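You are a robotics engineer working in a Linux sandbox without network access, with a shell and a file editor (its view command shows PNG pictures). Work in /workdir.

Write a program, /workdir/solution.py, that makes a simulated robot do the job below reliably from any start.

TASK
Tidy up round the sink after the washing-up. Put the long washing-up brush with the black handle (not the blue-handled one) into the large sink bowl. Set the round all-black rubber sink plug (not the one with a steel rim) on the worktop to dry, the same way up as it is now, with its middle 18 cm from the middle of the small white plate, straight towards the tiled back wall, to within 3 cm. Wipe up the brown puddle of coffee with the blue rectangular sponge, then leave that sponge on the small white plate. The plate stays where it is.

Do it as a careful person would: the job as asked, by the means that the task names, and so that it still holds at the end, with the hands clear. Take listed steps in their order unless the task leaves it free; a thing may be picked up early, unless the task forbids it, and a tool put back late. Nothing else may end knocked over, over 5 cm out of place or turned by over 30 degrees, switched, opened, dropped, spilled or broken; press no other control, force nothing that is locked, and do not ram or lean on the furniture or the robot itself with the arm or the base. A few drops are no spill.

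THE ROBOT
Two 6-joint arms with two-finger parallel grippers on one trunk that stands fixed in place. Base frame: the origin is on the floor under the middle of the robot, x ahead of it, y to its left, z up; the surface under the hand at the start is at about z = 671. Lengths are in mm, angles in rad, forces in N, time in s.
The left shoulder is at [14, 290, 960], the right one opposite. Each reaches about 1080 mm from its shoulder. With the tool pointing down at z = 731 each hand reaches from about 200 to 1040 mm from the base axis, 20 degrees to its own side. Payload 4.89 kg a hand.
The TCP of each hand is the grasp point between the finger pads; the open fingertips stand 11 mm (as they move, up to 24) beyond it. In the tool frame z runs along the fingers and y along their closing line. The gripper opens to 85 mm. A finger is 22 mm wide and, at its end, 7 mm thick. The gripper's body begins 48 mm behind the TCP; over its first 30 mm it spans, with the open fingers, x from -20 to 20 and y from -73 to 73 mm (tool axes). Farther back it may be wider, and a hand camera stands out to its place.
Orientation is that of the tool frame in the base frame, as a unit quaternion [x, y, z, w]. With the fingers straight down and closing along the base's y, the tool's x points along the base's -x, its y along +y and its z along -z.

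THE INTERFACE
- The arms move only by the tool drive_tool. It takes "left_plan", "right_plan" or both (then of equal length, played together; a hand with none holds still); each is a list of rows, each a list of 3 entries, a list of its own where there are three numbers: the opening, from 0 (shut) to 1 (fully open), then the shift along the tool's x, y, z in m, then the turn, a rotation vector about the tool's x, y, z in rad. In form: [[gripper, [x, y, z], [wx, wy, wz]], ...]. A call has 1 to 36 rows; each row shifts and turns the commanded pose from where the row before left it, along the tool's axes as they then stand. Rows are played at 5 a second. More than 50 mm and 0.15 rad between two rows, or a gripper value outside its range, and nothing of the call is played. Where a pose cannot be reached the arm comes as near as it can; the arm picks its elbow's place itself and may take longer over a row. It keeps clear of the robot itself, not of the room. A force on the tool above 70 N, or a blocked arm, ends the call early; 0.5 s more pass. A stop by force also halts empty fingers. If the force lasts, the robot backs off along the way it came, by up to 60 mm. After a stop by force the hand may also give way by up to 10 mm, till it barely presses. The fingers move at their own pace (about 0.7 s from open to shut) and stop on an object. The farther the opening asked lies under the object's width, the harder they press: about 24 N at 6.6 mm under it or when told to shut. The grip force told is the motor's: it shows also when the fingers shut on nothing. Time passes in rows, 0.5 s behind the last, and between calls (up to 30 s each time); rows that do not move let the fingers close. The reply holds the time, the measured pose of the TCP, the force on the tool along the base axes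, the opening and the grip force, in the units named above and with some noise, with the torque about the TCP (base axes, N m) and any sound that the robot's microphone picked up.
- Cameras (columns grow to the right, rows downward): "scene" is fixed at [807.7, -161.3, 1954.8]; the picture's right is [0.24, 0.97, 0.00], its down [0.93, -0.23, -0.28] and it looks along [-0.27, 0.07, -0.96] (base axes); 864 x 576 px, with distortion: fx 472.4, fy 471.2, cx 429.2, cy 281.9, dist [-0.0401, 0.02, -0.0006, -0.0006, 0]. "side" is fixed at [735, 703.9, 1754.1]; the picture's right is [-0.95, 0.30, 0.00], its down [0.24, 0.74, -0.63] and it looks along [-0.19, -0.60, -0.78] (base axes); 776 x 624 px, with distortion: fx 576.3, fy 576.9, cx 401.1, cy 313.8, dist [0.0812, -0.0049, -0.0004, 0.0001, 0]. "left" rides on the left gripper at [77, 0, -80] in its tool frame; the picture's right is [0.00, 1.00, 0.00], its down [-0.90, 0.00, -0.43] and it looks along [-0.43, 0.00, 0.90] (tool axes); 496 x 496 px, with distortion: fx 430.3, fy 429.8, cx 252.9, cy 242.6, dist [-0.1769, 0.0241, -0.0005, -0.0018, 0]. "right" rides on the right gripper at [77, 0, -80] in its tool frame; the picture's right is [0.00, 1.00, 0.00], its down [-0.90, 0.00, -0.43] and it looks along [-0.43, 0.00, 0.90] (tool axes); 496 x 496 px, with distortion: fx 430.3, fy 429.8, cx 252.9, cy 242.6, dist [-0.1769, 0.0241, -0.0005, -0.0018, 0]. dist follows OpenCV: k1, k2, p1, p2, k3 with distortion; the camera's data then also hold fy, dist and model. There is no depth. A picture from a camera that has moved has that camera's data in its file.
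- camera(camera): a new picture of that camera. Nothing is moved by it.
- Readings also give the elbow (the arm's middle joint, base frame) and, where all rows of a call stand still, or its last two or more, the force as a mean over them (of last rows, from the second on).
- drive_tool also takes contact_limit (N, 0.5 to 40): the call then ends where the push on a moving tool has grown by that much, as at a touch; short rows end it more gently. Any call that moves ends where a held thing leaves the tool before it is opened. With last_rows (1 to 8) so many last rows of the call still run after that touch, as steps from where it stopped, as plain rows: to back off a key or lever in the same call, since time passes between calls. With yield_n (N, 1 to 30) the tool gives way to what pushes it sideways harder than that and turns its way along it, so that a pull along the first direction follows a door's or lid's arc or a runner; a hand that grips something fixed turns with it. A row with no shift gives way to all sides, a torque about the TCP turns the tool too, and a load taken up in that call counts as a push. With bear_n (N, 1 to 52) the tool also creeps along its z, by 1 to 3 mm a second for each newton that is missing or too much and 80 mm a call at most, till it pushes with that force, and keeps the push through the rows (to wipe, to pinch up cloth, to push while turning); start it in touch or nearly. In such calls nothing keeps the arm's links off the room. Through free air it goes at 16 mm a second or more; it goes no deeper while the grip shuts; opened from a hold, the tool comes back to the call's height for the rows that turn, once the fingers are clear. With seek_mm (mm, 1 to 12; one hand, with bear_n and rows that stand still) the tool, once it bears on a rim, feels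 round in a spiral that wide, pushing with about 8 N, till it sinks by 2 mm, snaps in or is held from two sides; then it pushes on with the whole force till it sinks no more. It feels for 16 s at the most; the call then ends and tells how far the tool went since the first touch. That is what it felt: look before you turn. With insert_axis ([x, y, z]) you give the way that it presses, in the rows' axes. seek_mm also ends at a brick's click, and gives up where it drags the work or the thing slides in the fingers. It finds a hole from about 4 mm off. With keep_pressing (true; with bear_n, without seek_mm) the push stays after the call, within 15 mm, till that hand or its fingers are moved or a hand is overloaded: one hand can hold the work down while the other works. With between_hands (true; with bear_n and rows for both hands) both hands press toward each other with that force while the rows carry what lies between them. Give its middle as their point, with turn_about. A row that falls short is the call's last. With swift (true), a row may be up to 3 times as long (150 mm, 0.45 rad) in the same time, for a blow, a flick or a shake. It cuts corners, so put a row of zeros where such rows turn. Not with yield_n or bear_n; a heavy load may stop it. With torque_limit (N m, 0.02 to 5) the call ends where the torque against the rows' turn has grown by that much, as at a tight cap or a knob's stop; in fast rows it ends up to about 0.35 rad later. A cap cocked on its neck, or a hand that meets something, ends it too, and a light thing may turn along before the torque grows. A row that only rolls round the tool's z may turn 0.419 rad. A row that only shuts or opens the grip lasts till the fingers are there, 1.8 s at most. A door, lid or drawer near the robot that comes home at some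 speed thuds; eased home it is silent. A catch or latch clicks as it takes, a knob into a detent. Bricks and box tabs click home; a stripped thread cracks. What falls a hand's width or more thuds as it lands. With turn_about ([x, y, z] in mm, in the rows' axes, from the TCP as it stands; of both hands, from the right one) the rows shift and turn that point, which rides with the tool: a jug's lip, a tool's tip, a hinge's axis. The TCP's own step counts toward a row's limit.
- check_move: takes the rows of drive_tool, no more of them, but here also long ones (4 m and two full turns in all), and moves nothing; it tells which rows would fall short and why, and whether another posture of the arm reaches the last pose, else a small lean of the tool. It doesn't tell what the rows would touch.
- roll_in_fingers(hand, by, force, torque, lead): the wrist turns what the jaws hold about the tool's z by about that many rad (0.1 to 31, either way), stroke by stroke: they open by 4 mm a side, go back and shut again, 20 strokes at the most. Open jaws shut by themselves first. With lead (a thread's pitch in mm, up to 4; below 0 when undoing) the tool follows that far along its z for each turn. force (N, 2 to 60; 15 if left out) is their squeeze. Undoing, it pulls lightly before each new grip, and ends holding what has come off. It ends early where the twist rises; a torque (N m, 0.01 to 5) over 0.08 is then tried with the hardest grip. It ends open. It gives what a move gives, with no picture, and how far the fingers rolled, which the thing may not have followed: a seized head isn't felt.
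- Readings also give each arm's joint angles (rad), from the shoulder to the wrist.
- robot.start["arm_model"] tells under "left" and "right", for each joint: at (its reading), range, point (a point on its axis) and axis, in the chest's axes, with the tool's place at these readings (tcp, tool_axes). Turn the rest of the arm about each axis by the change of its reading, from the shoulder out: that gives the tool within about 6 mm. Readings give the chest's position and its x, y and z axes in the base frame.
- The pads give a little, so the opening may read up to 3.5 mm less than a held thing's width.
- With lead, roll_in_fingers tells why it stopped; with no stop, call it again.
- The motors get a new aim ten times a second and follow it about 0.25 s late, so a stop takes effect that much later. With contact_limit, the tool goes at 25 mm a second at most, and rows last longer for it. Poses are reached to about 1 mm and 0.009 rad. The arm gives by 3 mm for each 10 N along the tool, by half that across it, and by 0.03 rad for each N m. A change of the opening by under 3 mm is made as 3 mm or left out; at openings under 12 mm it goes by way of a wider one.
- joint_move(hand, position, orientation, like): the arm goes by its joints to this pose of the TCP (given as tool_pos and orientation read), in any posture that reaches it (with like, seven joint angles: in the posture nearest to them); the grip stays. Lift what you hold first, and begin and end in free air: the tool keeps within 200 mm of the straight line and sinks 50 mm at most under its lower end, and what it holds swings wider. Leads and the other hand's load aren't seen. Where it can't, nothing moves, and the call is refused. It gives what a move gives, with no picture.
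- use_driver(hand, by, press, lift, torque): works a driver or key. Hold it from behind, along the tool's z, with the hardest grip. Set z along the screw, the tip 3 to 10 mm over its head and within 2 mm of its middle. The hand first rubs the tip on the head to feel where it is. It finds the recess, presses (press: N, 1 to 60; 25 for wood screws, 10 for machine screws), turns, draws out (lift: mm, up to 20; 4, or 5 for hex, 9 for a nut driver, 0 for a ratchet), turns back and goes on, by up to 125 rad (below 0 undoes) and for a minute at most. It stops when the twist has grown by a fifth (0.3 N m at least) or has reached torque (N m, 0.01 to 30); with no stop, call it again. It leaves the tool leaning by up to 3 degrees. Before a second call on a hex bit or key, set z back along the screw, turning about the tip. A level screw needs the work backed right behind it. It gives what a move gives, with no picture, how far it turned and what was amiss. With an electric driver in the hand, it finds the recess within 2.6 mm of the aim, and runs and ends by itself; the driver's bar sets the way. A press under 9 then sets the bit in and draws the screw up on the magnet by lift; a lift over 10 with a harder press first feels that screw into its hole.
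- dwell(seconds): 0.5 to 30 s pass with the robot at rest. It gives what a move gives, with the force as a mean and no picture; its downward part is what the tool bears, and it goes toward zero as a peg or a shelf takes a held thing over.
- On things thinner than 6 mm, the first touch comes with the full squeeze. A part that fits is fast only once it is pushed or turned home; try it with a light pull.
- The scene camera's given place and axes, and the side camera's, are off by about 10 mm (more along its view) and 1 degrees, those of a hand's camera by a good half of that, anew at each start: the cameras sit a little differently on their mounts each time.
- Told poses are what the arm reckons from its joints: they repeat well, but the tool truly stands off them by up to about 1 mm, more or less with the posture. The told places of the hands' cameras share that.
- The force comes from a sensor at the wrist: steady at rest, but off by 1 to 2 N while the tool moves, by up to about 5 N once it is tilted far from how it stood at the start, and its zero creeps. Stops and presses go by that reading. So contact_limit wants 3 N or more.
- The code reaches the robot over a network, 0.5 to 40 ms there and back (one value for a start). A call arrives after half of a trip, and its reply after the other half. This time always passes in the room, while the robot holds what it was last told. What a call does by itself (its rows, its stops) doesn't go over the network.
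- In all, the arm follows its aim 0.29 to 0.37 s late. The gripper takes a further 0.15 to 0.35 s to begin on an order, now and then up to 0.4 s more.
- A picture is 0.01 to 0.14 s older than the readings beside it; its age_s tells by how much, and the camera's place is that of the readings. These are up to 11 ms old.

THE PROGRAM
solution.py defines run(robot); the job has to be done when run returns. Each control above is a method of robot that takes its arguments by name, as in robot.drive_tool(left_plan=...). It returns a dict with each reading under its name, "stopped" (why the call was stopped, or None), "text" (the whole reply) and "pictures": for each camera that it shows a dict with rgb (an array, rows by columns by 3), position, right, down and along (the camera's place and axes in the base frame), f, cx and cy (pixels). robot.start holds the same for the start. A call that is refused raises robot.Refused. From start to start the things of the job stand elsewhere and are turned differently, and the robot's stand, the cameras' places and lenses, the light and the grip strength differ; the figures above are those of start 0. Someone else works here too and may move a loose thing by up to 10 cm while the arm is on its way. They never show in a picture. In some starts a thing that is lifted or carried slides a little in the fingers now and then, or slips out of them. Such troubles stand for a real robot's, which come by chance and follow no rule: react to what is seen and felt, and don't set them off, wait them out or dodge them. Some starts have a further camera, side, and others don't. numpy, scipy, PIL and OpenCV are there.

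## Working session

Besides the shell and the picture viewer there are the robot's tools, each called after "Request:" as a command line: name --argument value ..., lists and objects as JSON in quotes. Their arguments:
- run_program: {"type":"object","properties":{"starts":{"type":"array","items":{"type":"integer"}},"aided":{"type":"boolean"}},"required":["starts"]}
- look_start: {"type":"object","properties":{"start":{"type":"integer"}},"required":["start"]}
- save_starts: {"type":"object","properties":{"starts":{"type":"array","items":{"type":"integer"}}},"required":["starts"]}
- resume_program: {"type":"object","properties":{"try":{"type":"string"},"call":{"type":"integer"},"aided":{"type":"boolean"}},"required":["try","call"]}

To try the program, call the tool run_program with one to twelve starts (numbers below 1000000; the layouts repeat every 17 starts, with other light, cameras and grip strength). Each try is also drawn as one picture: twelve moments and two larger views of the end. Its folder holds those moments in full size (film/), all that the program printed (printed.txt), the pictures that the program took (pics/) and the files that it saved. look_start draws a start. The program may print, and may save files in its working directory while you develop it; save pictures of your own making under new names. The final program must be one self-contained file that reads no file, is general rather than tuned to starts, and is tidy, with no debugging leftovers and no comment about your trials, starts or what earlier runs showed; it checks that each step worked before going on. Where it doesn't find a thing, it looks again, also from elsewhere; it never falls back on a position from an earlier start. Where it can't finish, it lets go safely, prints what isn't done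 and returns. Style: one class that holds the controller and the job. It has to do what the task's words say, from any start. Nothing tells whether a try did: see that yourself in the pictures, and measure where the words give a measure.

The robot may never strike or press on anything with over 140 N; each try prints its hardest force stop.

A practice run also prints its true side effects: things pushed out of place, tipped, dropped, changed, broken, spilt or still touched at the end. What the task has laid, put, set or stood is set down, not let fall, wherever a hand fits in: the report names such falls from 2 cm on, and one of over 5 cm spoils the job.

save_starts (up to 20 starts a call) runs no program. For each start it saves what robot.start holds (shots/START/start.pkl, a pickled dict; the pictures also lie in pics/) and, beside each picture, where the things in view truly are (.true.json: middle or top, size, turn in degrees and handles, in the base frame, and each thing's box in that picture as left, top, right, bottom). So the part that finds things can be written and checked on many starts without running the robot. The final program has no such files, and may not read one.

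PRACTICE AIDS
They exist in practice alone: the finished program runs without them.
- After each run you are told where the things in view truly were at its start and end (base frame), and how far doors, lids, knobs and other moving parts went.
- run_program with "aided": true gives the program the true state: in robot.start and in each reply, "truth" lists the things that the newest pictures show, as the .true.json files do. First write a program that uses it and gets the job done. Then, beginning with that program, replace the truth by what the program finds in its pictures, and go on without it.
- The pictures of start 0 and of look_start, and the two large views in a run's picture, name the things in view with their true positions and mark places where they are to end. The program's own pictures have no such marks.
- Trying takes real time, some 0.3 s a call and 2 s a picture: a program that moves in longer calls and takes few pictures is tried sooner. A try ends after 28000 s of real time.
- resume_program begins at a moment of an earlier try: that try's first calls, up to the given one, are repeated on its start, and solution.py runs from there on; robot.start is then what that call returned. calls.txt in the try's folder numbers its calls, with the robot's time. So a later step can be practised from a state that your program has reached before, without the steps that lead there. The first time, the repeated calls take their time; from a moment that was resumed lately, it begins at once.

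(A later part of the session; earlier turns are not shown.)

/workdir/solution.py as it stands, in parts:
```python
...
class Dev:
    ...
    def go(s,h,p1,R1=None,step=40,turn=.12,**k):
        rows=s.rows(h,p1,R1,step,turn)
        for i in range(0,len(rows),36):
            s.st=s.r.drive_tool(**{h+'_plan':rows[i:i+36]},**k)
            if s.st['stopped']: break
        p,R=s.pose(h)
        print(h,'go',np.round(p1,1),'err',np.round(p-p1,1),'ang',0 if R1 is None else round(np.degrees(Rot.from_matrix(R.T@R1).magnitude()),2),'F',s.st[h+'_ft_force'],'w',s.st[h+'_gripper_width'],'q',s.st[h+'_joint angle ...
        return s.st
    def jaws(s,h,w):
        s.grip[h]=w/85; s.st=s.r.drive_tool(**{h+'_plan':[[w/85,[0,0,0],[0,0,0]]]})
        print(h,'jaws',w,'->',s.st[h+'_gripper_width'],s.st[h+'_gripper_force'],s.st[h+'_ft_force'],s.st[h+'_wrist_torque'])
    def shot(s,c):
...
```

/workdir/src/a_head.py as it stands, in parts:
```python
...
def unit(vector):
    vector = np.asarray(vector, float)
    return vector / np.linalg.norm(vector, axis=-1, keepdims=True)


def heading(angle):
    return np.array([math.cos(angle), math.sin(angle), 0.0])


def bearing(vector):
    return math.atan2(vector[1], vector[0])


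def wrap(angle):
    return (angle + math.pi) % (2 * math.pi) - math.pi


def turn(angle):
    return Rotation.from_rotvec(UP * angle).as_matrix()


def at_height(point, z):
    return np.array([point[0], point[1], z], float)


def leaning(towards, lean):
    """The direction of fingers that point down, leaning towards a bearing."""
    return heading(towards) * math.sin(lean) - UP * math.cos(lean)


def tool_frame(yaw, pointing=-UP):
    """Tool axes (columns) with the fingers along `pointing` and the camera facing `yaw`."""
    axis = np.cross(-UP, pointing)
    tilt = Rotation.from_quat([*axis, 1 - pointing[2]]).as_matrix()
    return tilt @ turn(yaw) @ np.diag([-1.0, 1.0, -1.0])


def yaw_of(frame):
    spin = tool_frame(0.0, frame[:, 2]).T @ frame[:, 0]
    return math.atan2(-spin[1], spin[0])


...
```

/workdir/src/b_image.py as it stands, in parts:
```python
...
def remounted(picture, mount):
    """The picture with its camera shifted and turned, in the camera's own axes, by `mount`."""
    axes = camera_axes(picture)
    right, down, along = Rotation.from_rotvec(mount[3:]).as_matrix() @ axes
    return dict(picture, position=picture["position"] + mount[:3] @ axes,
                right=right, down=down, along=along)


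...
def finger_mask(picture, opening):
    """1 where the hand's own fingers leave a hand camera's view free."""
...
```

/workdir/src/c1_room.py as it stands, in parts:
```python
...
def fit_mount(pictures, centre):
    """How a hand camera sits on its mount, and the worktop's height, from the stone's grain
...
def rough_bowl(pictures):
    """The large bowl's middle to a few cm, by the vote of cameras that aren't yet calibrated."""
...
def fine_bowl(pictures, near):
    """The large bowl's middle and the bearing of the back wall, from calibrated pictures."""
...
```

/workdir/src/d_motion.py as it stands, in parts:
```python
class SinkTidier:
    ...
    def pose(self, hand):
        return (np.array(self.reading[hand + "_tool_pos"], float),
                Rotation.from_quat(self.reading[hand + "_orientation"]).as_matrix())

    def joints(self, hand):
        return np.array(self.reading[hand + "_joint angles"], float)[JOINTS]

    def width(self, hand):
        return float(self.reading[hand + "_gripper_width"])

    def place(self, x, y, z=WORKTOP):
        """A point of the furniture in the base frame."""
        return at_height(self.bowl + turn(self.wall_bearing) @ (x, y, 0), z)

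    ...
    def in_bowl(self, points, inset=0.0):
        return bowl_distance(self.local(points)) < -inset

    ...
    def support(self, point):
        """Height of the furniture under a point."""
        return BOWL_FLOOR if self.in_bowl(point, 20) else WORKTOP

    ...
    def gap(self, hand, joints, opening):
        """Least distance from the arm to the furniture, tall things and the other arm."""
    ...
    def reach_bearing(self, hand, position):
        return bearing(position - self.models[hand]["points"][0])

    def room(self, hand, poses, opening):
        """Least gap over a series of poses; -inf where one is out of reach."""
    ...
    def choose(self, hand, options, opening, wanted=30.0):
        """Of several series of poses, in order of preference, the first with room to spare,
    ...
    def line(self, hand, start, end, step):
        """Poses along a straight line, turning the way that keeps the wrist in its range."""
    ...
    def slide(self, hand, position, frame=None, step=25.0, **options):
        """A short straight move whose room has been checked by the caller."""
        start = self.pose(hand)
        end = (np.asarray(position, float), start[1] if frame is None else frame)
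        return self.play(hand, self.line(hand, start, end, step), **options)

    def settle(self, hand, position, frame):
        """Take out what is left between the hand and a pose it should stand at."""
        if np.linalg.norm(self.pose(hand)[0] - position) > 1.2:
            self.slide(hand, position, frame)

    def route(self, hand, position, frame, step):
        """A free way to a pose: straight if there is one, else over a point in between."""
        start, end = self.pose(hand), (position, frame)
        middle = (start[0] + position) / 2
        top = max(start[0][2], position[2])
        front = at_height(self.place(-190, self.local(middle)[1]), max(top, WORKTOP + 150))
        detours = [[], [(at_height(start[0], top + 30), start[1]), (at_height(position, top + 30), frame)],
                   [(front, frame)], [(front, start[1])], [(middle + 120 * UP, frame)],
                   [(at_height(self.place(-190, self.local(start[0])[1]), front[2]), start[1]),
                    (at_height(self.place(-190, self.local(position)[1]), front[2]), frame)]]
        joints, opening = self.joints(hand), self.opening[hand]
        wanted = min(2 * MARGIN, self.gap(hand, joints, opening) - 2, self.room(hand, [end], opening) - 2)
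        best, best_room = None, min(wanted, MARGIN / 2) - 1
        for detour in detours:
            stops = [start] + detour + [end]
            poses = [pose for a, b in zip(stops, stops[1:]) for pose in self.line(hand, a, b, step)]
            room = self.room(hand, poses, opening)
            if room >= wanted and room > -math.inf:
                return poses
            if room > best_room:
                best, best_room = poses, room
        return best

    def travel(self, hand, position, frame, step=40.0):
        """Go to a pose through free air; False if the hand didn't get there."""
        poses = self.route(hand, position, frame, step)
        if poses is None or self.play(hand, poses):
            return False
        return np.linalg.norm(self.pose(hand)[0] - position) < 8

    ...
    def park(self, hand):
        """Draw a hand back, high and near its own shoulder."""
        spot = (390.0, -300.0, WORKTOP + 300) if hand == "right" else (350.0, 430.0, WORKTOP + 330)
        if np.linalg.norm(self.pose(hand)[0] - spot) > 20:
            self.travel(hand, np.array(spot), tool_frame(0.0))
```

View /workdir/dev/z.png

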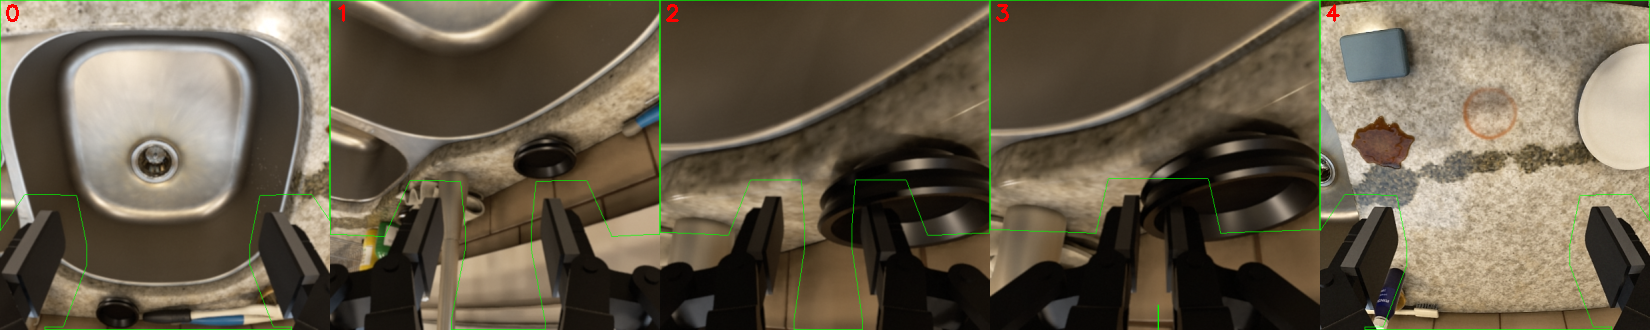

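```bash
cd /workdir; python3 - <<'E'
s=open('/workdir/src/d_motion.py').read()
s=s.replace("""        if poses is None or self.play(hand, poses):
            return False""","""        if poses is None or self.play(hand, poses + poses[-1:]):
            return False""")
s=s.replace("""                   [(front, frame)], [(front, start[1])], [(middle + 120 * UP, frame)],
""","""                   [((middle + front) / 2, start[1])], [((middle + front) / 2, frame)],
                   [(front, frame)], [(front, start[1])], [(middle + 120 * UP, frame)],
""")
open('/workdir/src/d_motion.py','w').write(s)
E
cat > src/e_look.py <<'E'

    # ------------------------------------------------------------------------ looking

    def shoot(self, hand):
        picture = dict(self.robot.camera(camera=hand)["pictures"][hand])
        picture["free"] = finger_mask(picture, self.width(hand))
        if self.load[hand] is not None:
            picture["free"][picture["free"].shape[0] * 7 // 20:] = 0
        return remounted(picture, self.mount[hand])

    def look(self, hand, target, distance, yaw=None, lean=0.0):
        """A picture of a place from about this distance and yaw, or None if there is no way."""
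        ahead = self.reach_bearing(hand, target)
        yaw = ahead if yaw is None else yaw
        if self.load[hand] is None:
            self.set_jaws(hand, FULL_OPENING)
        sight = unit((-0.3, 0, 1) if self.load[hand] is None else (-0.1, 0, 1))
        options = []
        for farther, swing, more in itertools.product((1, 1.25, 0.8), (0, 0.5, -0.5), (0, 0.2, 0.4, 0.6)):
            frame = tool_frame(yaw + swing, leaning(ahead, lean + more))
            options.append([(target - frame @ (HAND_CAMERA + farther * distance * sight), frame)])
        if self.room(hand, options[0], self.opening[hand]) < 2 * MARGIN:
            self.park(HANDS[1 - HANDS.index(hand)])
        view = self.choose(hand, options, self.opening[hand])
        if view is None or not self.travel(hand, *view[0]):
            return None
        return self.shoot(hand)

    def nearer_hand(self, point):
        return "left" if self.local(point)[1] > BOWL_HALF[1] else "right"

    def search(self, name, detect, first):
        """Find a thing: where it was last seen, else in the zone `first`, then all over the work
        area, and once more from other sides."""
        zones = [self.place(x, y) for x, y in ((240, 40), (-160, 370), (-160, 700), (130, 420),
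                                               (110, 700), (-240, 0))]
        zones.append(self.place(0, 0, BOWL_FLOOR))
        near = self.seen.get(name, self.place(*first))
        zones.sort(key=lambda zone: np.linalg.norm(zone - near))
        views = [(near, 380 if self.support(near) == WORKTOP else 480, 0.0)]
        views += [(zone, 480, swing) for swing in (0.0, 1.2) for zone in zones]
        for target, distance, swing in views:
            hand = self.nearer_hand(target)
            if self.load[hand] is not None:
                hand = HANDS[1 - HANDS.index(hand)]
            picture = self.look(hand, target, distance, self.wall_bearing + swing)
            found = None if picture is None else detect(picture)
            if found is not None:
                return found
        raise RuntimeError(f"the {name} is nowhere to be seen")

    def calibrate(self, hand):
        """Learn how a hand's camera sits on its mount, from views of the bare worktop."""
        side = 1 if hand == "left" else -1
        for x, y in ((20, 400), (-60, 360), (60, 450)):
            centre = self.place(x, y)
            ahead = self.reach_bearing(hand, centre)
            views = ((270, 0.0, 0.45), (250, -1.2 * side, 0.0), (360, 0.0, 0.0), (250, 1.2 * side, 0.3))
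            pictures = [self.look(hand, centre, distance, ahead + swing, lean)
                        for distance, swing, lean in views]
            fit = fit_mount([picture for picture in pictures if picture is not None], centre)
            if fit is not None:
                self.mount[hand] = fit[0]
                print(hand, "mount", fit[0][:3].round(1), np.degrees(fit[0][3:]).round(2), "top", round(fit[1], 1))
                return
        raise RuntimeError(f"the {hand} hand's camera could not be calibrated")

    def survey(self):
        """Find the furniture and calibrate both hand cameras."""
        pictures = {name: dict(picture) for name, picture in self.robot.start["pictures"].items()}
        for _ in range(3):
            for hand in HANDS:
                pictures[hand]["free"] = finger_mask(pictures[hand], self.width(hand))
            self.bowl = rough_bowl(pictures.values())
            if self.bowl is not None:
                break
            for hand in HANDS:
                self.slide(hand, self.pose(hand)[0] + (-40, 0, 30), contact_limit=10)
            pictures = {name: dict(self.robot.camera(camera=name)["pictures"][name]) for name in pictures}
        else:
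            raise RuntimeError("the sink is nowhere to be seen")
        for hand in reversed(HANDS):
            self.calibrate(hand)
            if hand == "left":
                self.park(hand)
        pictures = []
        for yaw in (0.0, 1.5, -1.2):
            picture = self.look("right", self.place(0, 30, BOWL_RIM), 460, yaw)
            pictures += [] if picture is None else [picture]
            fit = fine_bowl(pictures, self.bowl) if len(pictures) > 1 else None
            if fit is not None:
                self.bowl, self.wall_bearing = fit
                print("bowl", self.bowl.round(1), round(math.degrees(self.wall_bearing), 2))
                return
        raise RuntimeError("the rim of the large bowl could not be made out")
E
cat > src/f_job.py <<'E'

    # ------------------------------------------------------------------------ handling

    def grasp_poses(self, position, frame, back):
        """Poses from `back` mm behind a grasp down to the grasp itself."""
        return [(position - frame[:, 2] * back * share, frame) for share in (1, 0.5, 0)]

    def go_in(self, hand, position, frame):
        """Feel the way to a grasp; False if something is in the way."""
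        if self.slide(hand, position, frame, step=4.0, contact_limit=5):
            return np.linalg.norm(self.pose(hand)[0] - position) < 3
        self.settle(hand, position, frame)
        return True

    def back_out(self, hand, distance=70.0):
        position, frame = self.pose(hand)
        self.slide(hand, position - frame[:, 2] * distance)

    def carry(self, hand, name, position, frame):
        """Bring what a hand holds to a pose; False if it was lost or the way is barred."""
        arrived = self.travel(hand, position, frame, step=30.0)
        if not arrived and self.holds(hand, name):
            arrived = self.travel(hand, position, frame, step=30.0)
        return arrived and self.holds(hand, name)

    def holds(self, hand, name):
        if name == "sponge":
            return float(self.reading[hand + "_gripper_force"]) > 2.0
        return self.width(hand) > 5.0

    def lower(self, hand, z):
        """Lower a hand till its load stands, which is expected with the TCP at z."""
        position = self.pose(hand)[0]
        if position[2] > z + 50:
            self.slide(hand, at_height(position, z + 45), step=20.0)
        for _ in range(3):
            if not self.slide(hand, at_height(position, z - 15), step=3.0, contact_limit=4):
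                break
            if self.pose(hand)[0][2] < z + 12:
                break

    def let_go(self, hand, name, opening):
        """Open the jaws and draw back; remembers where the thing is to be looked for."""
        position = self.pose(hand)[0]
        self.seen[name] = at_height(position, self.support(position))
        self.load[hand] = None
        self.set_jaws(hand, opening)
        if position[2] < self.support(position) + 70:
            self.back_out(hand)
        position = self.pose(hand)[0]
        if position[2] < WORKTOP + 40:
            self.slide(hand, at_height(position, WORKTOP + 60), step=35.0)

    def draw_clear(self, hand):
        """Move a lifted load away from whatever stands next to it."""
        start = self.pose(hand)

        def merit(end):
            poses = self.line(hand, start, end, 15.0)
            return (self.room(hand, poses, self.opening[hand])
                    + 0.3 * self.room(hand, poses[-1:], self.opening[hand]))

        if self.gap(hand, self.joints(hand), self.opening[hand]) < 2 * MARGIN:
            ends = [(start[0] + 75 * heading(angle) + 25 * UP, start[1])
                    for angle in np.arange(0, 2 * math.pi, math.pi / 12)]
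            self.slide(hand, *max(ends, key=merit), step=20.0)

    # ------------------------------------------------------------------------ the brush

    def brush_grasp(self, hand, neck, axis):
        """Poses that take the shaft at its balance point, with the camera over the handle."""
        point, along = neck + BRUSH_GRIP * axis, bearing(axis)
        ahead = self.reach_bearing(hand, point)
        across = min((along + math.pi / 2, along - math.pi / 2), key=lambda a: abs(wrap(a - ahead)))
        leans = (0.44, 0.3, 0.55, 0.15, 0.0, -0.2) if self.support(point) == WORKTOP else (0, 0.25, -0.25)
        options = []
        for facing, lean in itertools.product((along, along + math.pi), leans):
            pointing = leaning(across, lean)
            closing = unit(np.cross(pointing, axis))
            closing *= np.sign(closing @ tool_frame(facing, pointing)[:, 1])
            frame = np.c_[np.cross(closing, pointing), closing, pointing]
            lowest = point[2] + FINGERTIP * pointing[2] - 25 * abs(closing[2])
            rise = max(0.0, self.support(point) + 4 - lowest)
            options.append(self.grasp_poses(point + pointing * rise / pointing[2], frame, 90))
        return self.choose(hand, options, 36.0, wanted=MARGIN + 3)

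    def pick_brush(self, hand, neck, axis):
        """Take the brush and lift it; gives how high the TCP stood over its support, or None."""
        poses = self.brush_grasp(hand, neck, axis)
        if poses is None:
            raise RuntimeError("the brush is out of reach")
        self.set_jaws(hand, FULL_OPENING)
        for _ in range(4):
            found = self.measure_brush(hand, neck, axis, poses[0])
            if found is None:
                return None
            moved = np.linalg.norm(found[0] - neck)
            neck, axis = found
            poses = self.brush_grasp(hand, neck, axis)
            if poses is None or moved < 25:
                break
        if poses is None:
            return None
        self.set_jaws(hand, 36.0)
        if not self.travel(hand, *poses[1]):
            return None
        if not self.brush_is_at(self.shoot(hand), neck, axis) or not self.go_in(hand, *poses[2]):
            self.back_out(hand)
            return None
        self.set_jaws(hand, 0.0)
        position, frame = self.pose(hand)
        if not 7 < self.width(hand) < 30:
            self.let_go(hand, "brush", 36.0)
            return None
        head = neck + 185 * axis - 25 * UP + 15 * unit(np.cross(axis, UP))
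        balls = [(*neck + along * axis, 13) for along in (-90, -45, 0, 110)] + [(*head, 34)]
        self.load[hand] = np.array([(*(ball[:3] - position) @ frame, ball[3]) for ball in np.array(balls)])
        self.slide(hand, position + 40 * UP - 8 * frame[:, 2] * (1, 1, 0), step=12.0)
        return position[2] - self.support(position)

    def brush_berth(self, hand, height):
        """Poses that lay the held brush on the bowl's floor, in front of the drain."""
        frame = self.pose(hand)[1]
        along = bearing(frame @ (self.load[hand][3, :3] - self.load[hand][0, :3]))
        options = []
        for (x, y), side, skew in itertools.product(((-65, 0), (-45, 0)), (-1, 1), (0.1, 0.35, -0.2)):
            laid = turn(self.wall_bearing + side * math.pi / 2 + skew - along) @ frame
            options.append([(self.place(x, y, z), laid) for z in
                            (WORKTOP + 70, WORKTOP - 20, WORKTOP - 110, BOWL_FLOOR + height + 40)])
        return self.choose(hand, options, self.width(hand), wanted=MARGIN + 3)

    def put_brush_in_bowl(self):
        hand = "right"
        for _ in range(7):
            neck, axis = self.search("brush", self.detect_brush, (240, 70))
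            self.seen["brush"] = neck + BRUSH_GRIP * axis
            if neck[2] < BOWL_FLOOR + 120 and self.in_bowl(neck):
                return
            height = self.pick_brush(hand, neck, axis)
            if height is None:
                continue
            if self.holds(hand, "brush"):
                self.draw_clear(hand)
                berth = self.brush_berth(hand, height)
                if berth is None:
                    raise RuntimeError("there is no way down into the bowl")
                if self.carry(hand, "brush", *berth[0]):
                    self.lower(hand, BOWL_FLOOR + height)
                elif self.holds(hand, "brush"):
                    raise RuntimeError("the way to the bowl is barred")
            self.let_go(hand, "brush", 45.0)
        raise RuntimeError("the brush would not stay in the fingers")

    # ------------------------------------------------------------------------ the plug

    def rim_grip(self, centre, towards, lean, side):
        """The pose that pinches the near rim of a plug whose foot stands at `centre`."""
        pointing = leaning(towards, lean)
        tip = centre - 33 * heading(towards) + (16 - 7 * math.sin(lean)) * UP
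        return tip - FINGERTIP * pointing, tool_frame(towards + side * math.pi / 2, pointing)

    def rim_grips(self, hand, centre, leans, sides):
        """Ways to hold a plug at a place, the most natural first: (lean, side, poses)."""
        ahead = self.reach_bearing(hand, centre)
        for lean, swing, side in itertools.product(leans, (0, -0.3, 0.3, -0.6, 0.6, -0.9, 0.9, -1.3, 1.3), sides):
            yield lean, side, self.grasp_poses(*self.rim_grip(centre, ahead + swing, lean, side), 70)

    def best_rim_grip(self, hand, centre, leans=(0.52, 0.38, 0.15), sides=(1, -1)):
        grips = list(self.rim_grips(hand, centre, leans, sides))
        poses = self.choose(hand, [grip[2] for grip in grips], 28.0, wanted=MARGIN + 4)
        return next((grip for grip in grips if grip[2] is poses), None)

    def pick_plug(self, hand, centre):
        """Take the plug by its rim and lift it; gives the grip's lean and side, or None."""
        self.set_jaws(hand, FULL_OPENING)
        for _ in range(4):
            grip = self.best_rim_grip(hand, centre)
            if grip is None:
                return None
            position, frame = grip[2][-1]
            if not self.travel(hand, position - 110 * frame[:, 2] + 20 * frame[:, 1] * np.sign(
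                    frame[:, 1] @ (centre - position)), frame):
                return None
            found = self.detect_plug(self.shoot(hand))
            if found is None:
                return None
            moved, centre = np.linalg.norm(found - centre), found
            if moved < 20:
                break
        lean, side = grip[:2]
        position, frame = self.rim_grip(centre, bearing(frame[:, 2]), lean, side)
        self.set_jaws(hand, 28.0)
        if not self.travel(hand, position - 35 * frame[:, 2], frame):
            return None
        if not self.plug_is_at(self.shoot(hand), centre) or not self.go_in(hand, position, frame):
            self.back_out(hand)
            return None
        self.set_jaws(hand, 0.0)
        if not 9 < self.width(hand) < 17:
            self.let_go(hand, "plug", 28.0)
            return None
        self.load[hand] = np.array([(*(centre + 14 * UP + 25 * heading(angle) - position) @ frame, 20)
                                    for angle in np.arange(0, 2 * math.pi, math.pi / 3)])
        self.slide(hand, position + 45 * UP - 12 * frame[:, 2] * (1, 1, 0), step=12.0)
        return lean, side

    def plug_berth(self, hand, spots, lean, side):
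        """The first of some spots where the hand can set the plug down: its pose there."""
        load, self.load[hand] = self.load[hand], None
        grips = (self.best_rim_grip(hand, spot, (lean,), (side,)) for spot in spots)
        grip = next((grip for grip in grips if grip is not None), None)
        self.load[hand] = load
        return None if grip is None else grip[2][-1]

    def put_plug_behind_plate(self):
        self.find_plate()
        for _ in range(9):
            goal = at_height(self.plate + PLUG_TO_PLATE * heading(self.wall_bearing), WORKTOP)
            centre = self.search("plug", self.detect_plug, (240, -40))
            self.seen["plug"] = centre
            if np.linalg.norm(centre - goal) < 12:
                return
            hand = self.nearer_hand(centre)
            self.park(HANDS[1 - HANDS.index(hand)])
            grip = self.pick_plug(hand, centre)
            if grip is None:
                continue
            if self.holds(hand, "plug"):
                self.draw_clear(hand)
                relay = [self.place(x, y) for x, y in ((50, 380), (30, 340), (80, 440))]
                berth = self.plug_berth(hand, [goal] + relay, *grip)
                if berth is None:
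                    raise RuntimeError("there is no room to set the plug down")
                if self.carry(hand, "plug", berth[0] + 45 * UP, berth[1]):
                    self.lower(hand, berth[0][2])
                elif self.holds(hand, "plug"):
                    raise RuntimeError("the way to the plate is barred")
            self.let_go(hand, "plug", 28.0)
        raise RuntimeError("the plug could not be set in its place")

    def find_plate(self):
        self.plate = self.seen["plate"] = self.search("plate", self.detect_plate, (-170, 640))

    # ------------------------------------------------------------------------ the sponge

    def pick_sponge(self, hand):
        """Take the sponge across its width; gives how high the TCP stood over its foot."""
        for _ in range(5):
            foot, along = self.search("sponge", self.detect_sponge, (-170, 370))
            self.seen["sponge"] = foot
            facings = sorted((along, along + math.pi),
                             key=lambda a: abs(wrap(a - self.wall_bearing + math.pi / 2)))
            poses = self.choose(hand, [self.grasp_poses(foot + 27 * UP, tool_frame(facing), 110)
                                       for facing in facings], FULL_OPENING, wanted=MARGIN)
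            if poses is None:
                raise RuntimeError("the sponge is out of reach")
            if not self.travel(hand, *poses[0]):
                continue
            found = self.detect_sponge(self.shoot(hand))
            if found is None or np.linalg.norm(found[0] - foot) > 20:
                continue
            foot, facing = found[0], yaw_of(poses[0][1])
            frame = tool_frame(facing + wrap(2 * (found[1] - facing)) / 2)
            self.slide(hand, foot + 62 * UP, frame)
            if not self.sponge_is_at(self.shoot(hand), foot) or not self.go_in(hand, foot + 27 * UP, frame):
                self.back_out(hand)
                continue
            self.set_jaws(hand, 42.0)
            self.load[hand] = np.array([(x, y, 14, 12) for x in (-30, 30) for y in (-18, 18)], float)
            self.slide(hand, foot + 80 * UP, step=15.0)
            if self.holds(hand, "sponge"):
                return
            self.let_go(hand, "sponge", FULL_OPENING)
        raise RuntimeError("the sponge could not be picked up")

    def wipe(self, hand, coffee):
        """Overlapping strokes over the coffee, towards the wall and back; False if the sponge is lost."""
        local = self.local(coffee)
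        low, high = local.min(0), local.max(0)
        half = SPONGE_SIZE[0] / 2
        first, last = low[1] + half - 20, high[1] - half + 20
        lanes = np.linspace(first, last, math.ceil((last - first) / 35) + 1) if last > first else [(first + last) / 2]
        ends = [low[0] - 25, high[0] + 25]
        corners = [self.place(x, y) for k, y in enumerate(lanes) for x in (ends[::-1] if k % 2 else ends)]
        facing = min((self.wall_bearing + math.pi / 2, self.wall_bearing - math.pi / 2),
                     key=lambda a: abs(wrap(a - yaw_of(self.pose(hand)[1]))))
        frame = tool_frame(facing)
        if not self.carry(hand, "sponge", corners[0] + 75 * UP, frame):
            return False
        self.lower(hand, WORKTOP + 27)
        for corner in corners[1:]:
            z = self.pose(hand)[0][2]
            if self.slide(hand, at_height(corner, z), frame, step=14.0, bear_n=5):
                break
        self.slide(hand, self.pose(hand)[0] + 55 * UP, step=15.0)
        return self.holds(hand, "sponge")

    def wipe_up_coffee(self):
        hand = "left"
        self.park("right")
        coffee = self.search("coffee", self.detect_coffee, (-130, 370))
        self.seen["coffee"] = spot = coffee.mean(0)
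        for _ in range(6):
            if self.load[hand] is None:
                self.pick_sponge(hand)
            if not self.wipe(hand, coffee):
                self.let_go(hand, "sponge", FULL_OPENING)
                continue
            picture = self.look(hand, spot, 380, yaw_of(self.pose(hand)[1]))
            if picture is None:
                continue
            coffee = self.detect_coffee(picture)
            if coffee is None:
                return
        raise RuntimeError("some coffee is left")

    def put_sponge_on_plate(self):
        hand = "left"
        for _ in range(5):
            if self.load[hand] is None:
                foot, _ = self.search("sponge", self.detect_sponge, (-170, 370))
                self.find_plate()
                if np.linalg.norm((foot - self.plate)[:2]) < 30:
                    return
                self.pick_sponge(hand)
            berth = at_height(self.plate, WORKTOP + PLATE_FLOOR + 27)
            if self.carry(hand, "sponge", berth + 50 * UP, tool_frame(yaw_of(self.pose(hand)[1]))):
                self.lower(hand, berth[2])
            self.let_go(hand, "sponge", FULL_OPENING)
        raise RuntimeError("the sponge could not be laid on the plate")

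    # ------------------------------------------------------------------------ the job

    def run(self):
        steps = [("put the brush into the large bowl", self.put_brush_in_bowl),
                 ("set the plug behind the plate", self.put_plug_behind_plate),
                 ("wipe up the coffee", self.wipe_up_coffee),
                 ("leave the sponge on the plate", self.put_sponge_on_plate)]
        try:
            self.survey()
            while steps:
                steps[0][1]()
                print("Done:", steps.pop(0)[0])
        except (RuntimeError, self.robot.Refused) as reason:
            print(f"Stopped: {reason}. Not done: " + "; ".join(name for name, _ in steps))
        for hand in HANDS:
            self.park(hand)


def run(robot):
    SinkTidier(robot).run()
E
cat > dev/trace.py <<'E'


import pickle, time
_Base = SinkTidier
class Traced(_Base):
    shots = []
    last = {}
    def note(self, r):
        for t in r.get('truth') or []:
            if 'centre' in t and t['name'] in ('dish brush','rubber stopper','blue sponge','side plate','lid','pan brush','brush dish'):
                c=np.array(t['centre']); o=self.last.get(t['name'])
                if o is None or np.linalg.norm(c-o['centre'])>4: print('   TRUTH',t['name'],t['centre'],t.get('yaw'),t.get('tilt'),t.get('foot_top_z'),'t',self.reading['clock'])
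                self.last[t['name']]=t
    def shoot(self, hand):
        cam=self.robot.camera; got={}
        class P:
            def __getattr__(s,k): return getattr(rob,k)
            def camera(s,**k): got.update(cam(**k)); return got
        rob=self.robot; self.robot=P()
        p=super().shoot(hand); self.robot=rob; self.note(got)
        import sys
        p['truth']=got.get('truth'); p['all']=dict(self.last); p['hand']=hand; p['tool']=self.pose(hand); p['w']=self.width(hand)
        p['bowl']=self.bowl; p['wall']=self.wall_bearing; p['load']=self.load[hand] is not None; p['clock']=self.reading['clock']
        f=sys._getframe(1); names=[]
        while f and len(names)<3: names.append(f.f_code.co_name); f=f.f_back
        p['why']=names; print('  shot',len(self.shots),hand,names[:2]); self.shots.append(p); return p
    def play(self, hand, poses, **o):
        r=super().play(hand,poses,**o); p=self.pose(hand)[0]
        print(f"  {self.reading['clock']} {hand[0]} n={len(poses)} to",poses[-1][0].round().astype(int),'err',(p-poses[-1][0]).round(1),'yaw',round(math.degrees(yaw_of(poses[-1][1]))),'w',self.width(hand),self.reading[hand+'_gripper_force'],'F',self.reading[hand+'_ft_force'],'gap',None if self.bowl is None else round(self.gap(hand,self.joints(hand),self.opening[hand])),o or '',('STOP '+r[:110]) if r else '',[ (k,v) for k,v in self.reading.items() if 'sound' in k or 'heard' in k or 'microphone' in k] or '')
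        self.note(self.reading); return r
    def set_jaws(self, hand, opening):
        o=self.opening[hand]; super().set_jaws(hand,opening)
        if o!=self.opening[hand]: print('  jaws',hand,opening,'->',self.width(hand),self.reading[hand+'_gripper_force'])
    def run(self):
        self.note(self.robot.start)
        try: super().run()
        finally:
            print('cpu',round(time.process_time()))
            pickle.dump([dict(p,rgb=cv2.imencode('.png',p['rgb'])[1],free=cv2.imencode('.png',p['free'])[1]) for p in self.shots],open('shots.pkl','wb'))
SinkTidier = Traced
E
cat > dev/aided.py <<'E'

class Aided(Traced):
    def t(self,p,n): return next((t for t in p['truth'] if t['name']==n and 'centre' in t),None)
    def detect_brush(self,p):
        t=self.t(p,'dish brush')
        if t is None: return None
        R=turn(math.radians(t['yaw']+90)); return np.array(t['centre'])+R@[9.4,-60.8,-.4],R@unit([-.3,.937,.18])
    def measure_brush(self,hand,neck,axis,hover):
        pos,fr=hover
        side=fr[:,1]*np.sign(fr[:,1]@-heading(0))
        if not self.travel(hand,pos-50*fr[:,2]+45*side+20*UP-30*axis,fr): return None
        self.shoot(hand)
        if not self.travel(hand,pos-20*fr[:,2]-30*axis,fr): return None
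        return self.detect_brush(self.shoot(hand))
    def brush_is_at(self,p,neck,axis):
        f=self.detect_brush(p); return f is None or np.linalg.norm(f[0]-neck)<6
    def detect_plug(self,p):
        t=self.t(p,'rubber stopper'); return None if t is None else at_height(t['centre'],t['foot_top_z'][0])
    def plug_is_at(self,p,c):
        f=self.detect_plug(p); return f is None or np.linalg.norm(f-c)<6
    def detect_plate(self,p):
        t=self.t(p,'side plate'); return None if t is None else at_height(t['centre'],WORKTOP)
    def detect_sponge(self,p):
        t=self.t(p,'blue sponge')
        if t is None: return None
        c=np.array(t['corners']); return np.array(t['centre'])-13*UP,bearing(max(c[1]-c[0],c[2]-c[1],key=np.linalg.norm))
    def sponge_is_at(self,p,c):
        f=self.detect_sponge(p); return f is None or np.linalg.norm(f[0]-c)<8
    def detect_coffee(self,p):
        if p['load']: return None
        return np.array([self.place(-111+a,300+b) for a in(-45,45) for b in(-52,52)])
SinkTidier = Aided
E
cat src/*.py dev/trace.py dev/aided.py > solution.py; python3 -c "import solution"
```

```text
(no output)
```

Request:
run_program --starts '[1]' --aided true

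```text
start 1: the program ran to its end; ended at 181 s after 96 calls; force stops 0; side effects: none; picture: runs/006_start1/film.png
truly, at the start (base frame, mm): dish brush middle [933.0, -138.0, 937.0], turned -90.0 degrees; large sink bowl top [600.0, -266.0, 667.0], turned -90.0 degrees; rubber stopper middle [945.0, -339.0, 924.0], turned -90.0 degrees; left worktop top [600.0, 370.0, 910.0], turned -90.0 degrees; blue sponge middle [430.0, 50.0, 923.0]; side plate top [428.0, 221.0, 916.0], turned -90.0 degrees; side plate middle [428.0, 221.0, 920.0], turned -90.0 degrees; tap spout middle [815.0, -492.0, 1259.0], turned to 0.0 degrees (shut -42.0, open 42.0); lid middle [864.0, 14.0, 1039.0], turned -50.0 degrees; top drawer middle [613.0, 332.0, 780.0], slid to 0.0 (shut 0.0, open 477.0); rinse aid bottle middle [864.0, 14.0, 977.0], turned -50.0 degrees
truly, at the end (base frame, mm): dish brush middle [605.0, -264.0, 691.0], turned 76.0 degrees; large sink bowl top [600.0, -266.0, 667.0], turned -90.0 degrees; rubber stopper middle [611.0, 221.0, 924.0], turned -12.0 degrees; left worktop top [600.0, 370.0, 910.0], turned -90.0 degrees; blue sponge middle [429.0, 221.0, 929.0]; side plate top [428.0, 221.0, 916.0], turned -90.0 degrees; side plate middle [428.0, 221.0, 920.0], turned -90.0 degrees
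truly, parts that move: tap spout turns from -42 (shut) to 42 (open) degrees: 0 at the start, 0 to 0 on the way, 0 at the end; top drawer slides from 0 (shut) to 477 (open) mm: 0 at the start, 0 to 0 on the way, 0 at the end; tap lever turns from 0 (shut) to 28 (open) degrees: 0 at the start, 0 to 0 on the way, 0 at the end; tap heat control turns from 0 (shut) to 60 (open) degrees: 0 at the start, 0 to 0 on the way, 0 at the end; second drawer slides from 0 (shut) to 477 (open) mm: 0 at the start, 0 to 0 on the way, 0 at the end
 4} STOP stopped in row 17 (left hand): the force on the tool changed by as much as was asked; the commanded pose now l 
   TRUTH blue sponge [500.0, 9.0, 923.0] None None None t 148.6
  151.2 l n=10 to [640   8 942] err [-0.7  0.4 -3.4] yaw -90 w 43.2 6.3 F [-2.1, 0.4, 2.7] gap 3 {'bear_n': 5}  
   TRUTH blue sponge [638.0, 9.0, 923.0] None None None t 151.2
  152.5 l n=3 to [640  37 938] err [ 0.4 -0.8 -0.7] yaw -90 w 43.2 6.4 F [-0.5, -1.6, 3.1] gap 2 {'bear_n': 5}  
   TRUTH blue sponge [640.0, 36.0, 923.0] None None None t 152.5
  155.4 l n=11 to [500  37 938] err [ 0.7  0.  -2.1] yaw -90 w 43.2 6.5 F [3.0, -0.1, 4.4] gap -1 {'bear_n': 5}  
   TRUTH blue sponge [502.0, 38.0, 923.0] None None None t 155.4
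  156.7 l n=3 to [500  67 936] err [-0.5 -0.4  0.1] yaw -90 w 43.2 5.6 F [-0.1, -1.8, 3.5] gap -1 {'bear_n': 5}  
   TRUTH blue sponge [500.0, 66.0, 923.0] None None None t 156.7
  159.6 l n=11 to [640  67 936] err [-1.1  0.4 -0.9] yaw -90 w 43.2 7.1 F [-3.6, 0.5, 6.4] gap -1 {'bear_n': 5}  
   TRUTH blue sponge [638.0, 67.0, 923.0] None None None t 159.6
  161.1 l n=4 to [639  67 990] err [ 0.8  1.  -1.8] yaw -90 w 42.8 5.6 F [1.2, -0.1, -0.4] gap 51   
   TRUTH blue sponge [640.0, 68.0, 965.0] None None None t 161.1
  163.4 l n=8 to [ 570   -2 1208] err [-0.5 -0.7 -0. ] yaw -90 w 42.8 5.6 F [0.0, 0.1, -0.2] gap 223   
   TRUTH blue sponge [569.0, -2.0, 1185.0] None None None t 163.4
  shot 24 left ['look', 'wipe_up_coffee']
Done: wipe up the coffee
  166.8 l n=13 to [428 221 993] err [ 1.1 -0.5 -1.1] yaw -90 w 42.8 5.2 F [0.5, 0.1, -0.2] gap 51   
   TRUTH blue sponge [429.0, 221.0, 969.0] None None None t 166.8
  170.9 l n=22 to [429 220 928] err [ 0.6 -0.2 20.2] yaw -90 w 42.8 5.9 F [0.4, 0.1, 1.2] gap 6 {'contact_limit': 4} STOP stopped in row 18 (left hand): the force on the tool changed by as much as was asked; the commanded pose now l 
   TRUTH blue sponge [429.0, 221.0, 930.0] None None None t 170.9
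  jaws left 85.0 -> 84.8 0.1
  173.6 l n=3 to [ 429  220 1018] err [-0.7  0.5  0.2] yaw -90 w 84.8 0.1 F [0.3, -0.2, -0.1] gap 102   
  177.3 l n=15 to [ 398  220 1194] err [-0.1  1.  -0.2] yaw 0 w 84.8 0.0 F [-0.1, -0.2, 0.0] gap 278   
  shot 25 left ['look', 'search']
  178.4 l n=2 to [ 396  221 1194] err [-0.2 -0.3  0.7] yaw 0 w 84.8 0.0 F [0.3, -0.2, 0.3] gap 278   
  shot 26 left ['look', 'search']
Done: leave the sponge on the plate
  180.6 l n=7 to [ 350  430 1240] err [-0.7 -0.4 -0.1] yaw 0 w 84.8 0.1 F [0.5, -0.1, -0.3] gap 330   
cpu 5
```

```bash
cd /workdir && ls && ls runs src dev && wc -l src/* dev/*.py && cat src/a_head.py src/b_image.py
```

```text
dev
pics
runs
shots
solution.py
src
start0
dev:
C0.pkl
aided.py
calib.py
explore1.py
explore2.py
explore3.py
explore4.py
kin.py
lib.py
load.py
m0.png
m1.png
m2.png
mont.py
summ.py
trace.py
z.png
z2.png

runs:
002_start0
003_start0
004_start0
005_start0
006_start1

src:
a_head.py
b_image.py
c1_room.py
d_motion.py
e_look.py
f_job.py
  108 src/a_head.py
   87 src/b_image.py
   93 src/c1_room.py
  238 src/d_motion.py
   95 src/e_look.py
  351 src/f_job.py
   32 dev/aided.py
   35 dev/calib.py
   20 dev/explore1.py
   27 dev/explore2.py
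   43 dev/explore3.py
   22 dev/explore4.py
   43 dev/kin.py
   59 dev/lib.py
   11 dev/load.py
   11 dev/mont.py
   10 dev/summ.py
   40 dev/trace.py
 1325 total
"""Tidy up round the sink: brush into the large bowl, plug behind the plate, coffee wiped up.

Lengths are in mm and angles in rad. Loose things are found with the hand cameras; the fitted
furniture is modelled relative to the large bowl, which is found in the pictures as well.
"""
import itertools
import math

import cv2
import numpy as np
from scipy.optimize import least_squares
from scipy.spatial.transform import Rotation

UP = np.array([0.0, 0.0, 1.0])
HANDS = ("right", "left")
JOINTS = [0, 1, 3, 4, 5, 6]
FULL_OPENING = 85.0
FINGERTIP = 23.0                      # how far nearly shut fingers stand beyond the TCP
HAND_CAMERA = np.array([77.0, 0.0, -80.0])
MARGIN = 15.0                         # least gap that a planned motion keeps

# Furniture: x runs towards the back wall and y to the left, from the middle of the large bowl.
WORKTOP = 910.0
BOWL_RIM = WORKTOP - 36
BOWL_FLOOR = WORKTOP - 242
BOWL_HALF = np.array([232.0, 219.0])
BOWL_CORNERS = (123.0, 167.0)         # radii at the front and at the back
FRONT_EDGE, BACK_WALL, LEFT_END = -326.0, 316.0, 915.0
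SILL = ((266, -3000, WORKTOP + 198), (900, 530, WORKTOP + 258))
WINDOW_FRAME = ((287, -3000, WORKTOP + 115), (900, 630, 3000))
TAP = [(220, -227, WORKTOP), (220, -227, WORKTOP + 380), (190, -227, WORKTOP + 450),
       (124, -227, WORKTOP + 478), (58, -227, WORKTOP + 450), (28, -227, WORKTOP + 380),
       (10, -227, WORKTOP + 282)]
TALL_THINGS = [((183, 279), 22, 137), ((229, 835), 58, 230)]   # axis, radius, height

PLUG_RADIUS, PLUG_HEIGHT = 43.5, 28.0
PLUG_TO_PLATE = 180.0
PLATE_RADIUS, PLATE_HEIGHT, PLATE_FLOOR = 99.0, 20.0, 6.0
SPONGE_SIZE = (85.0, 60.0, 26.0)
HANDLE_LENGTH = 99.0
BRUSH_GRIP = 62.0                     # from the handle to the balance point on the shaft


def unit(vector):
    vector = np.asarray(vector, float)
    return vector / np.linalg.norm(vector, axis=-1, keepdims=True)


def heading(angle):
    return np.array([math.cos(angle), math.sin(angle), 0.0])


def bearing(vector):
    return math.atan2(vector[1], vector[0])


def wrap(angle):
    return (angle + math.pi) % (2 * math.pi) - math.pi


def turn(angle):
    return Rotation.from_rotvec(UP * angle).as_matrix()


def at_height(point, z):
    return np.array([point[0], point[1], z], float)


def leaning(towards, lean):
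    """The direction of fingers that point down, leaning towards a bearing."""
    return heading(towards) * math.sin(lean) - UP * math.cos(lean)


def tool_frame(yaw, pointing=-UP):
    """Tool axes (columns) with the fingers along `pointing` and the camera facing `yaw`."""
    axis = np.cross(-UP, pointing)
    tilt = Rotation.from_quat([*axis, 1 - pointing[2]]).as_matrix()
    return tilt @ turn(yaw) @ np.diag([-1.0, 1.0, -1.0])


def yaw_of(frame):
    spin = tool_frame(0.0, frame[:, 2]).T @ frame[:, 0]
    return math.atan2(-spin[1], spin[0])


def bowl_distance(points):
    """Signed distance from the large bowl's rim (furniture axes); negative inside."""
    points = np.asarray(points, float)[..., :2]
    radius = np.where(points[..., 0] > 0, BOWL_CORNERS[1], BOWL_CORNERS[0])
    excess = np.abs(points) - BOWL_HALF + radius[..., None]
    return np.linalg.norm(np.maximum(excess, 0), axis=-1) + np.minimum(excess.max(-1), 0) - radius


def box_distance(points, low, high):
    excess = np.maximum(np.array(low) - points, points - np.array(high))
    return np.linalg.norm(np.maximum(excess, 0), axis=1) + np.minimum(excess.max(1), 0)


def post_distance(points, axis, radius, top):
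    side = np.linalg.norm(points[:, :2] - np.asarray(axis)[:2], axis=1) - radius
    above = points[:, 2] - top
    return np.where((side > 0) & (above > 0), np.hypot(side, above), np.maximum(side, above))


def line_distance(points, start, end):
    start, step = np.asarray(start, float), np.subtract(end, start)
    share = np.clip((points - start) @ step / (step @ step), 0, 1)
    return np.linalg.norm(points - start - share[:, None] * step, axis=1)


# ---------------------------------------------------------------------------- camera geometry

def camera_axes(picture):
    return np.array([picture["right"], picture["down"], picture["along"]], float)


def lens(picture):
    matrix = np.array([[picture["f"], 0, picture["cx"]],
                       [0, picture.get("fy", picture["f"]), picture["cy"]], [0, 0, 1.0]])
    return matrix, np.array(picture.get("dist", np.zeros(5)), float)


def remounted(picture, mount):
    """The picture with its camera shifted and turned, in the camera's own axes, by `mount`."""
    axes = camera_axes(picture)
    right, down, along = Rotation.from_rotvec(mount[3:]).as_matrix() @ axes
    return dict(picture, position=picture["position"] + mount[:3] @ axes,
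                right=right, down=down, along=along)


def project(picture, points):
    """Pixels of base-frame points; points out of the lens's field land far outside the picture."""
    seen = (np.asarray(points, float) - picture["position"]) @ camera_axes(picture).T
    matrix, (k1, k2, p1, p2, k3) = lens(picture)
    depth = np.maximum(seen[..., 2], 1e-3)
    x, y = seen[..., 0] / depth, seen[..., 1] / depth
    r2 = x * x + y * y
    gain = 1 + r2 * (k1 + r2 * (k2 + r2 * k3))
    u = x * gain + 2 * p1 * x * y + p2 * (r2 + 2 * x * x)
    v = y * gain + p1 * (r2 + 2 * y * y) + 2 * p2 * x * y
    pixels = np.stack([u, v], -1) * matrix.diagonal()[:2] + matrix[:2, 2]
    return np.where((r2 < 1.8)[..., None], pixels, -1e4)


def onto_level(picture, points, z):
    """Where the lines of sight through `points` meet the level z."""
    rays = np.asarray(points, float) - picture["position"]
    return picture["position"] + rays * ((z - picture["position"][2]) / rays[..., 2:])


def sample(picture, points):
    """Colours seen at a grid of base-frame points, and which of them are in view."""
    pixels = project(picture, points).astype(np.float32)
    colours = cv2.remap(picture["rgb"].astype(np.float32), pixels, None, cv2.INTER_LINEAR,
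                        borderMode=cv2.BORDER_REPLICATE)
    free = picture.get("free", np.ones(picture["rgb"].shape[:2], np.uint8))
    return colours, cv2.remap(free, pixels, None, cv2.INTER_NEAREST) > 0


def level_grid(centre, reach, step, z):
    """A level square of points; rows run along x and columns along y."""
    offsets = np.arange(-reach, reach + step / 2, step)
    return np.stack(np.broadcast_arrays(centre[0] + offsets[:, None], centre[1] + offsets, z), -1)


def blur(image, sigma):
    return cv2.GaussianBlur(np.asarray(image, np.float32), (0, 0), sigma)


def shrink(mask, size):
    return cv2.erode(mask.astype(np.uint8), np.ones((size, size), np.uint8)) > 0


def log_grey(colours):
    return np.log(colours.mean(-1) + 12)


def finger_mask(picture, opening):
    """1 where the hand's own fingers leave a hand camera's view free."""
    height, width = picture["rgb"].shape[:2]
    free = np.ones((height, width), np.uint8)
    half = opening / 2 - 2
    tip = 13 + (FINGERTIP - 10) * math.sqrt(max(0.0, 1 - (opening / FULL_OPENING) ** 2))
    pad = itertools.product((-13, 13), (half, half + 13), (tip, -18))
    links = itertools.product((-20, 20), (half, 75), (tip - 43, -50))
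    camera = dict(picture, position=HAND_CAMERA, right=(0, 1, 0), down=(-0.902, 0, -0.431),
                  along=(-0.431, 0, 0.902), dist=np.zeros(5))
    for part in (np.array(list(pad)), np.array(list(links))):
        for side in (1, -1):
            seen = (part * (1, side, 1) - HAND_CAMERA) @ camera_axes(camera).T
            plane = seen[:, :2] / seen[:, 2:]
            plane /= 1 + 0.12 * np.minimum((plane ** 2).sum(1, keepdims=True), 1)
            pixels = plane * picture["f"] + (picture["cx"], picture["cy"])
            cv2.fillConvexPoly(free, cv2.convexHull(pixels.astype(np.int32)), 0)
    return cv2.erode(free, np.ones((31, 31), np.uint8))
```

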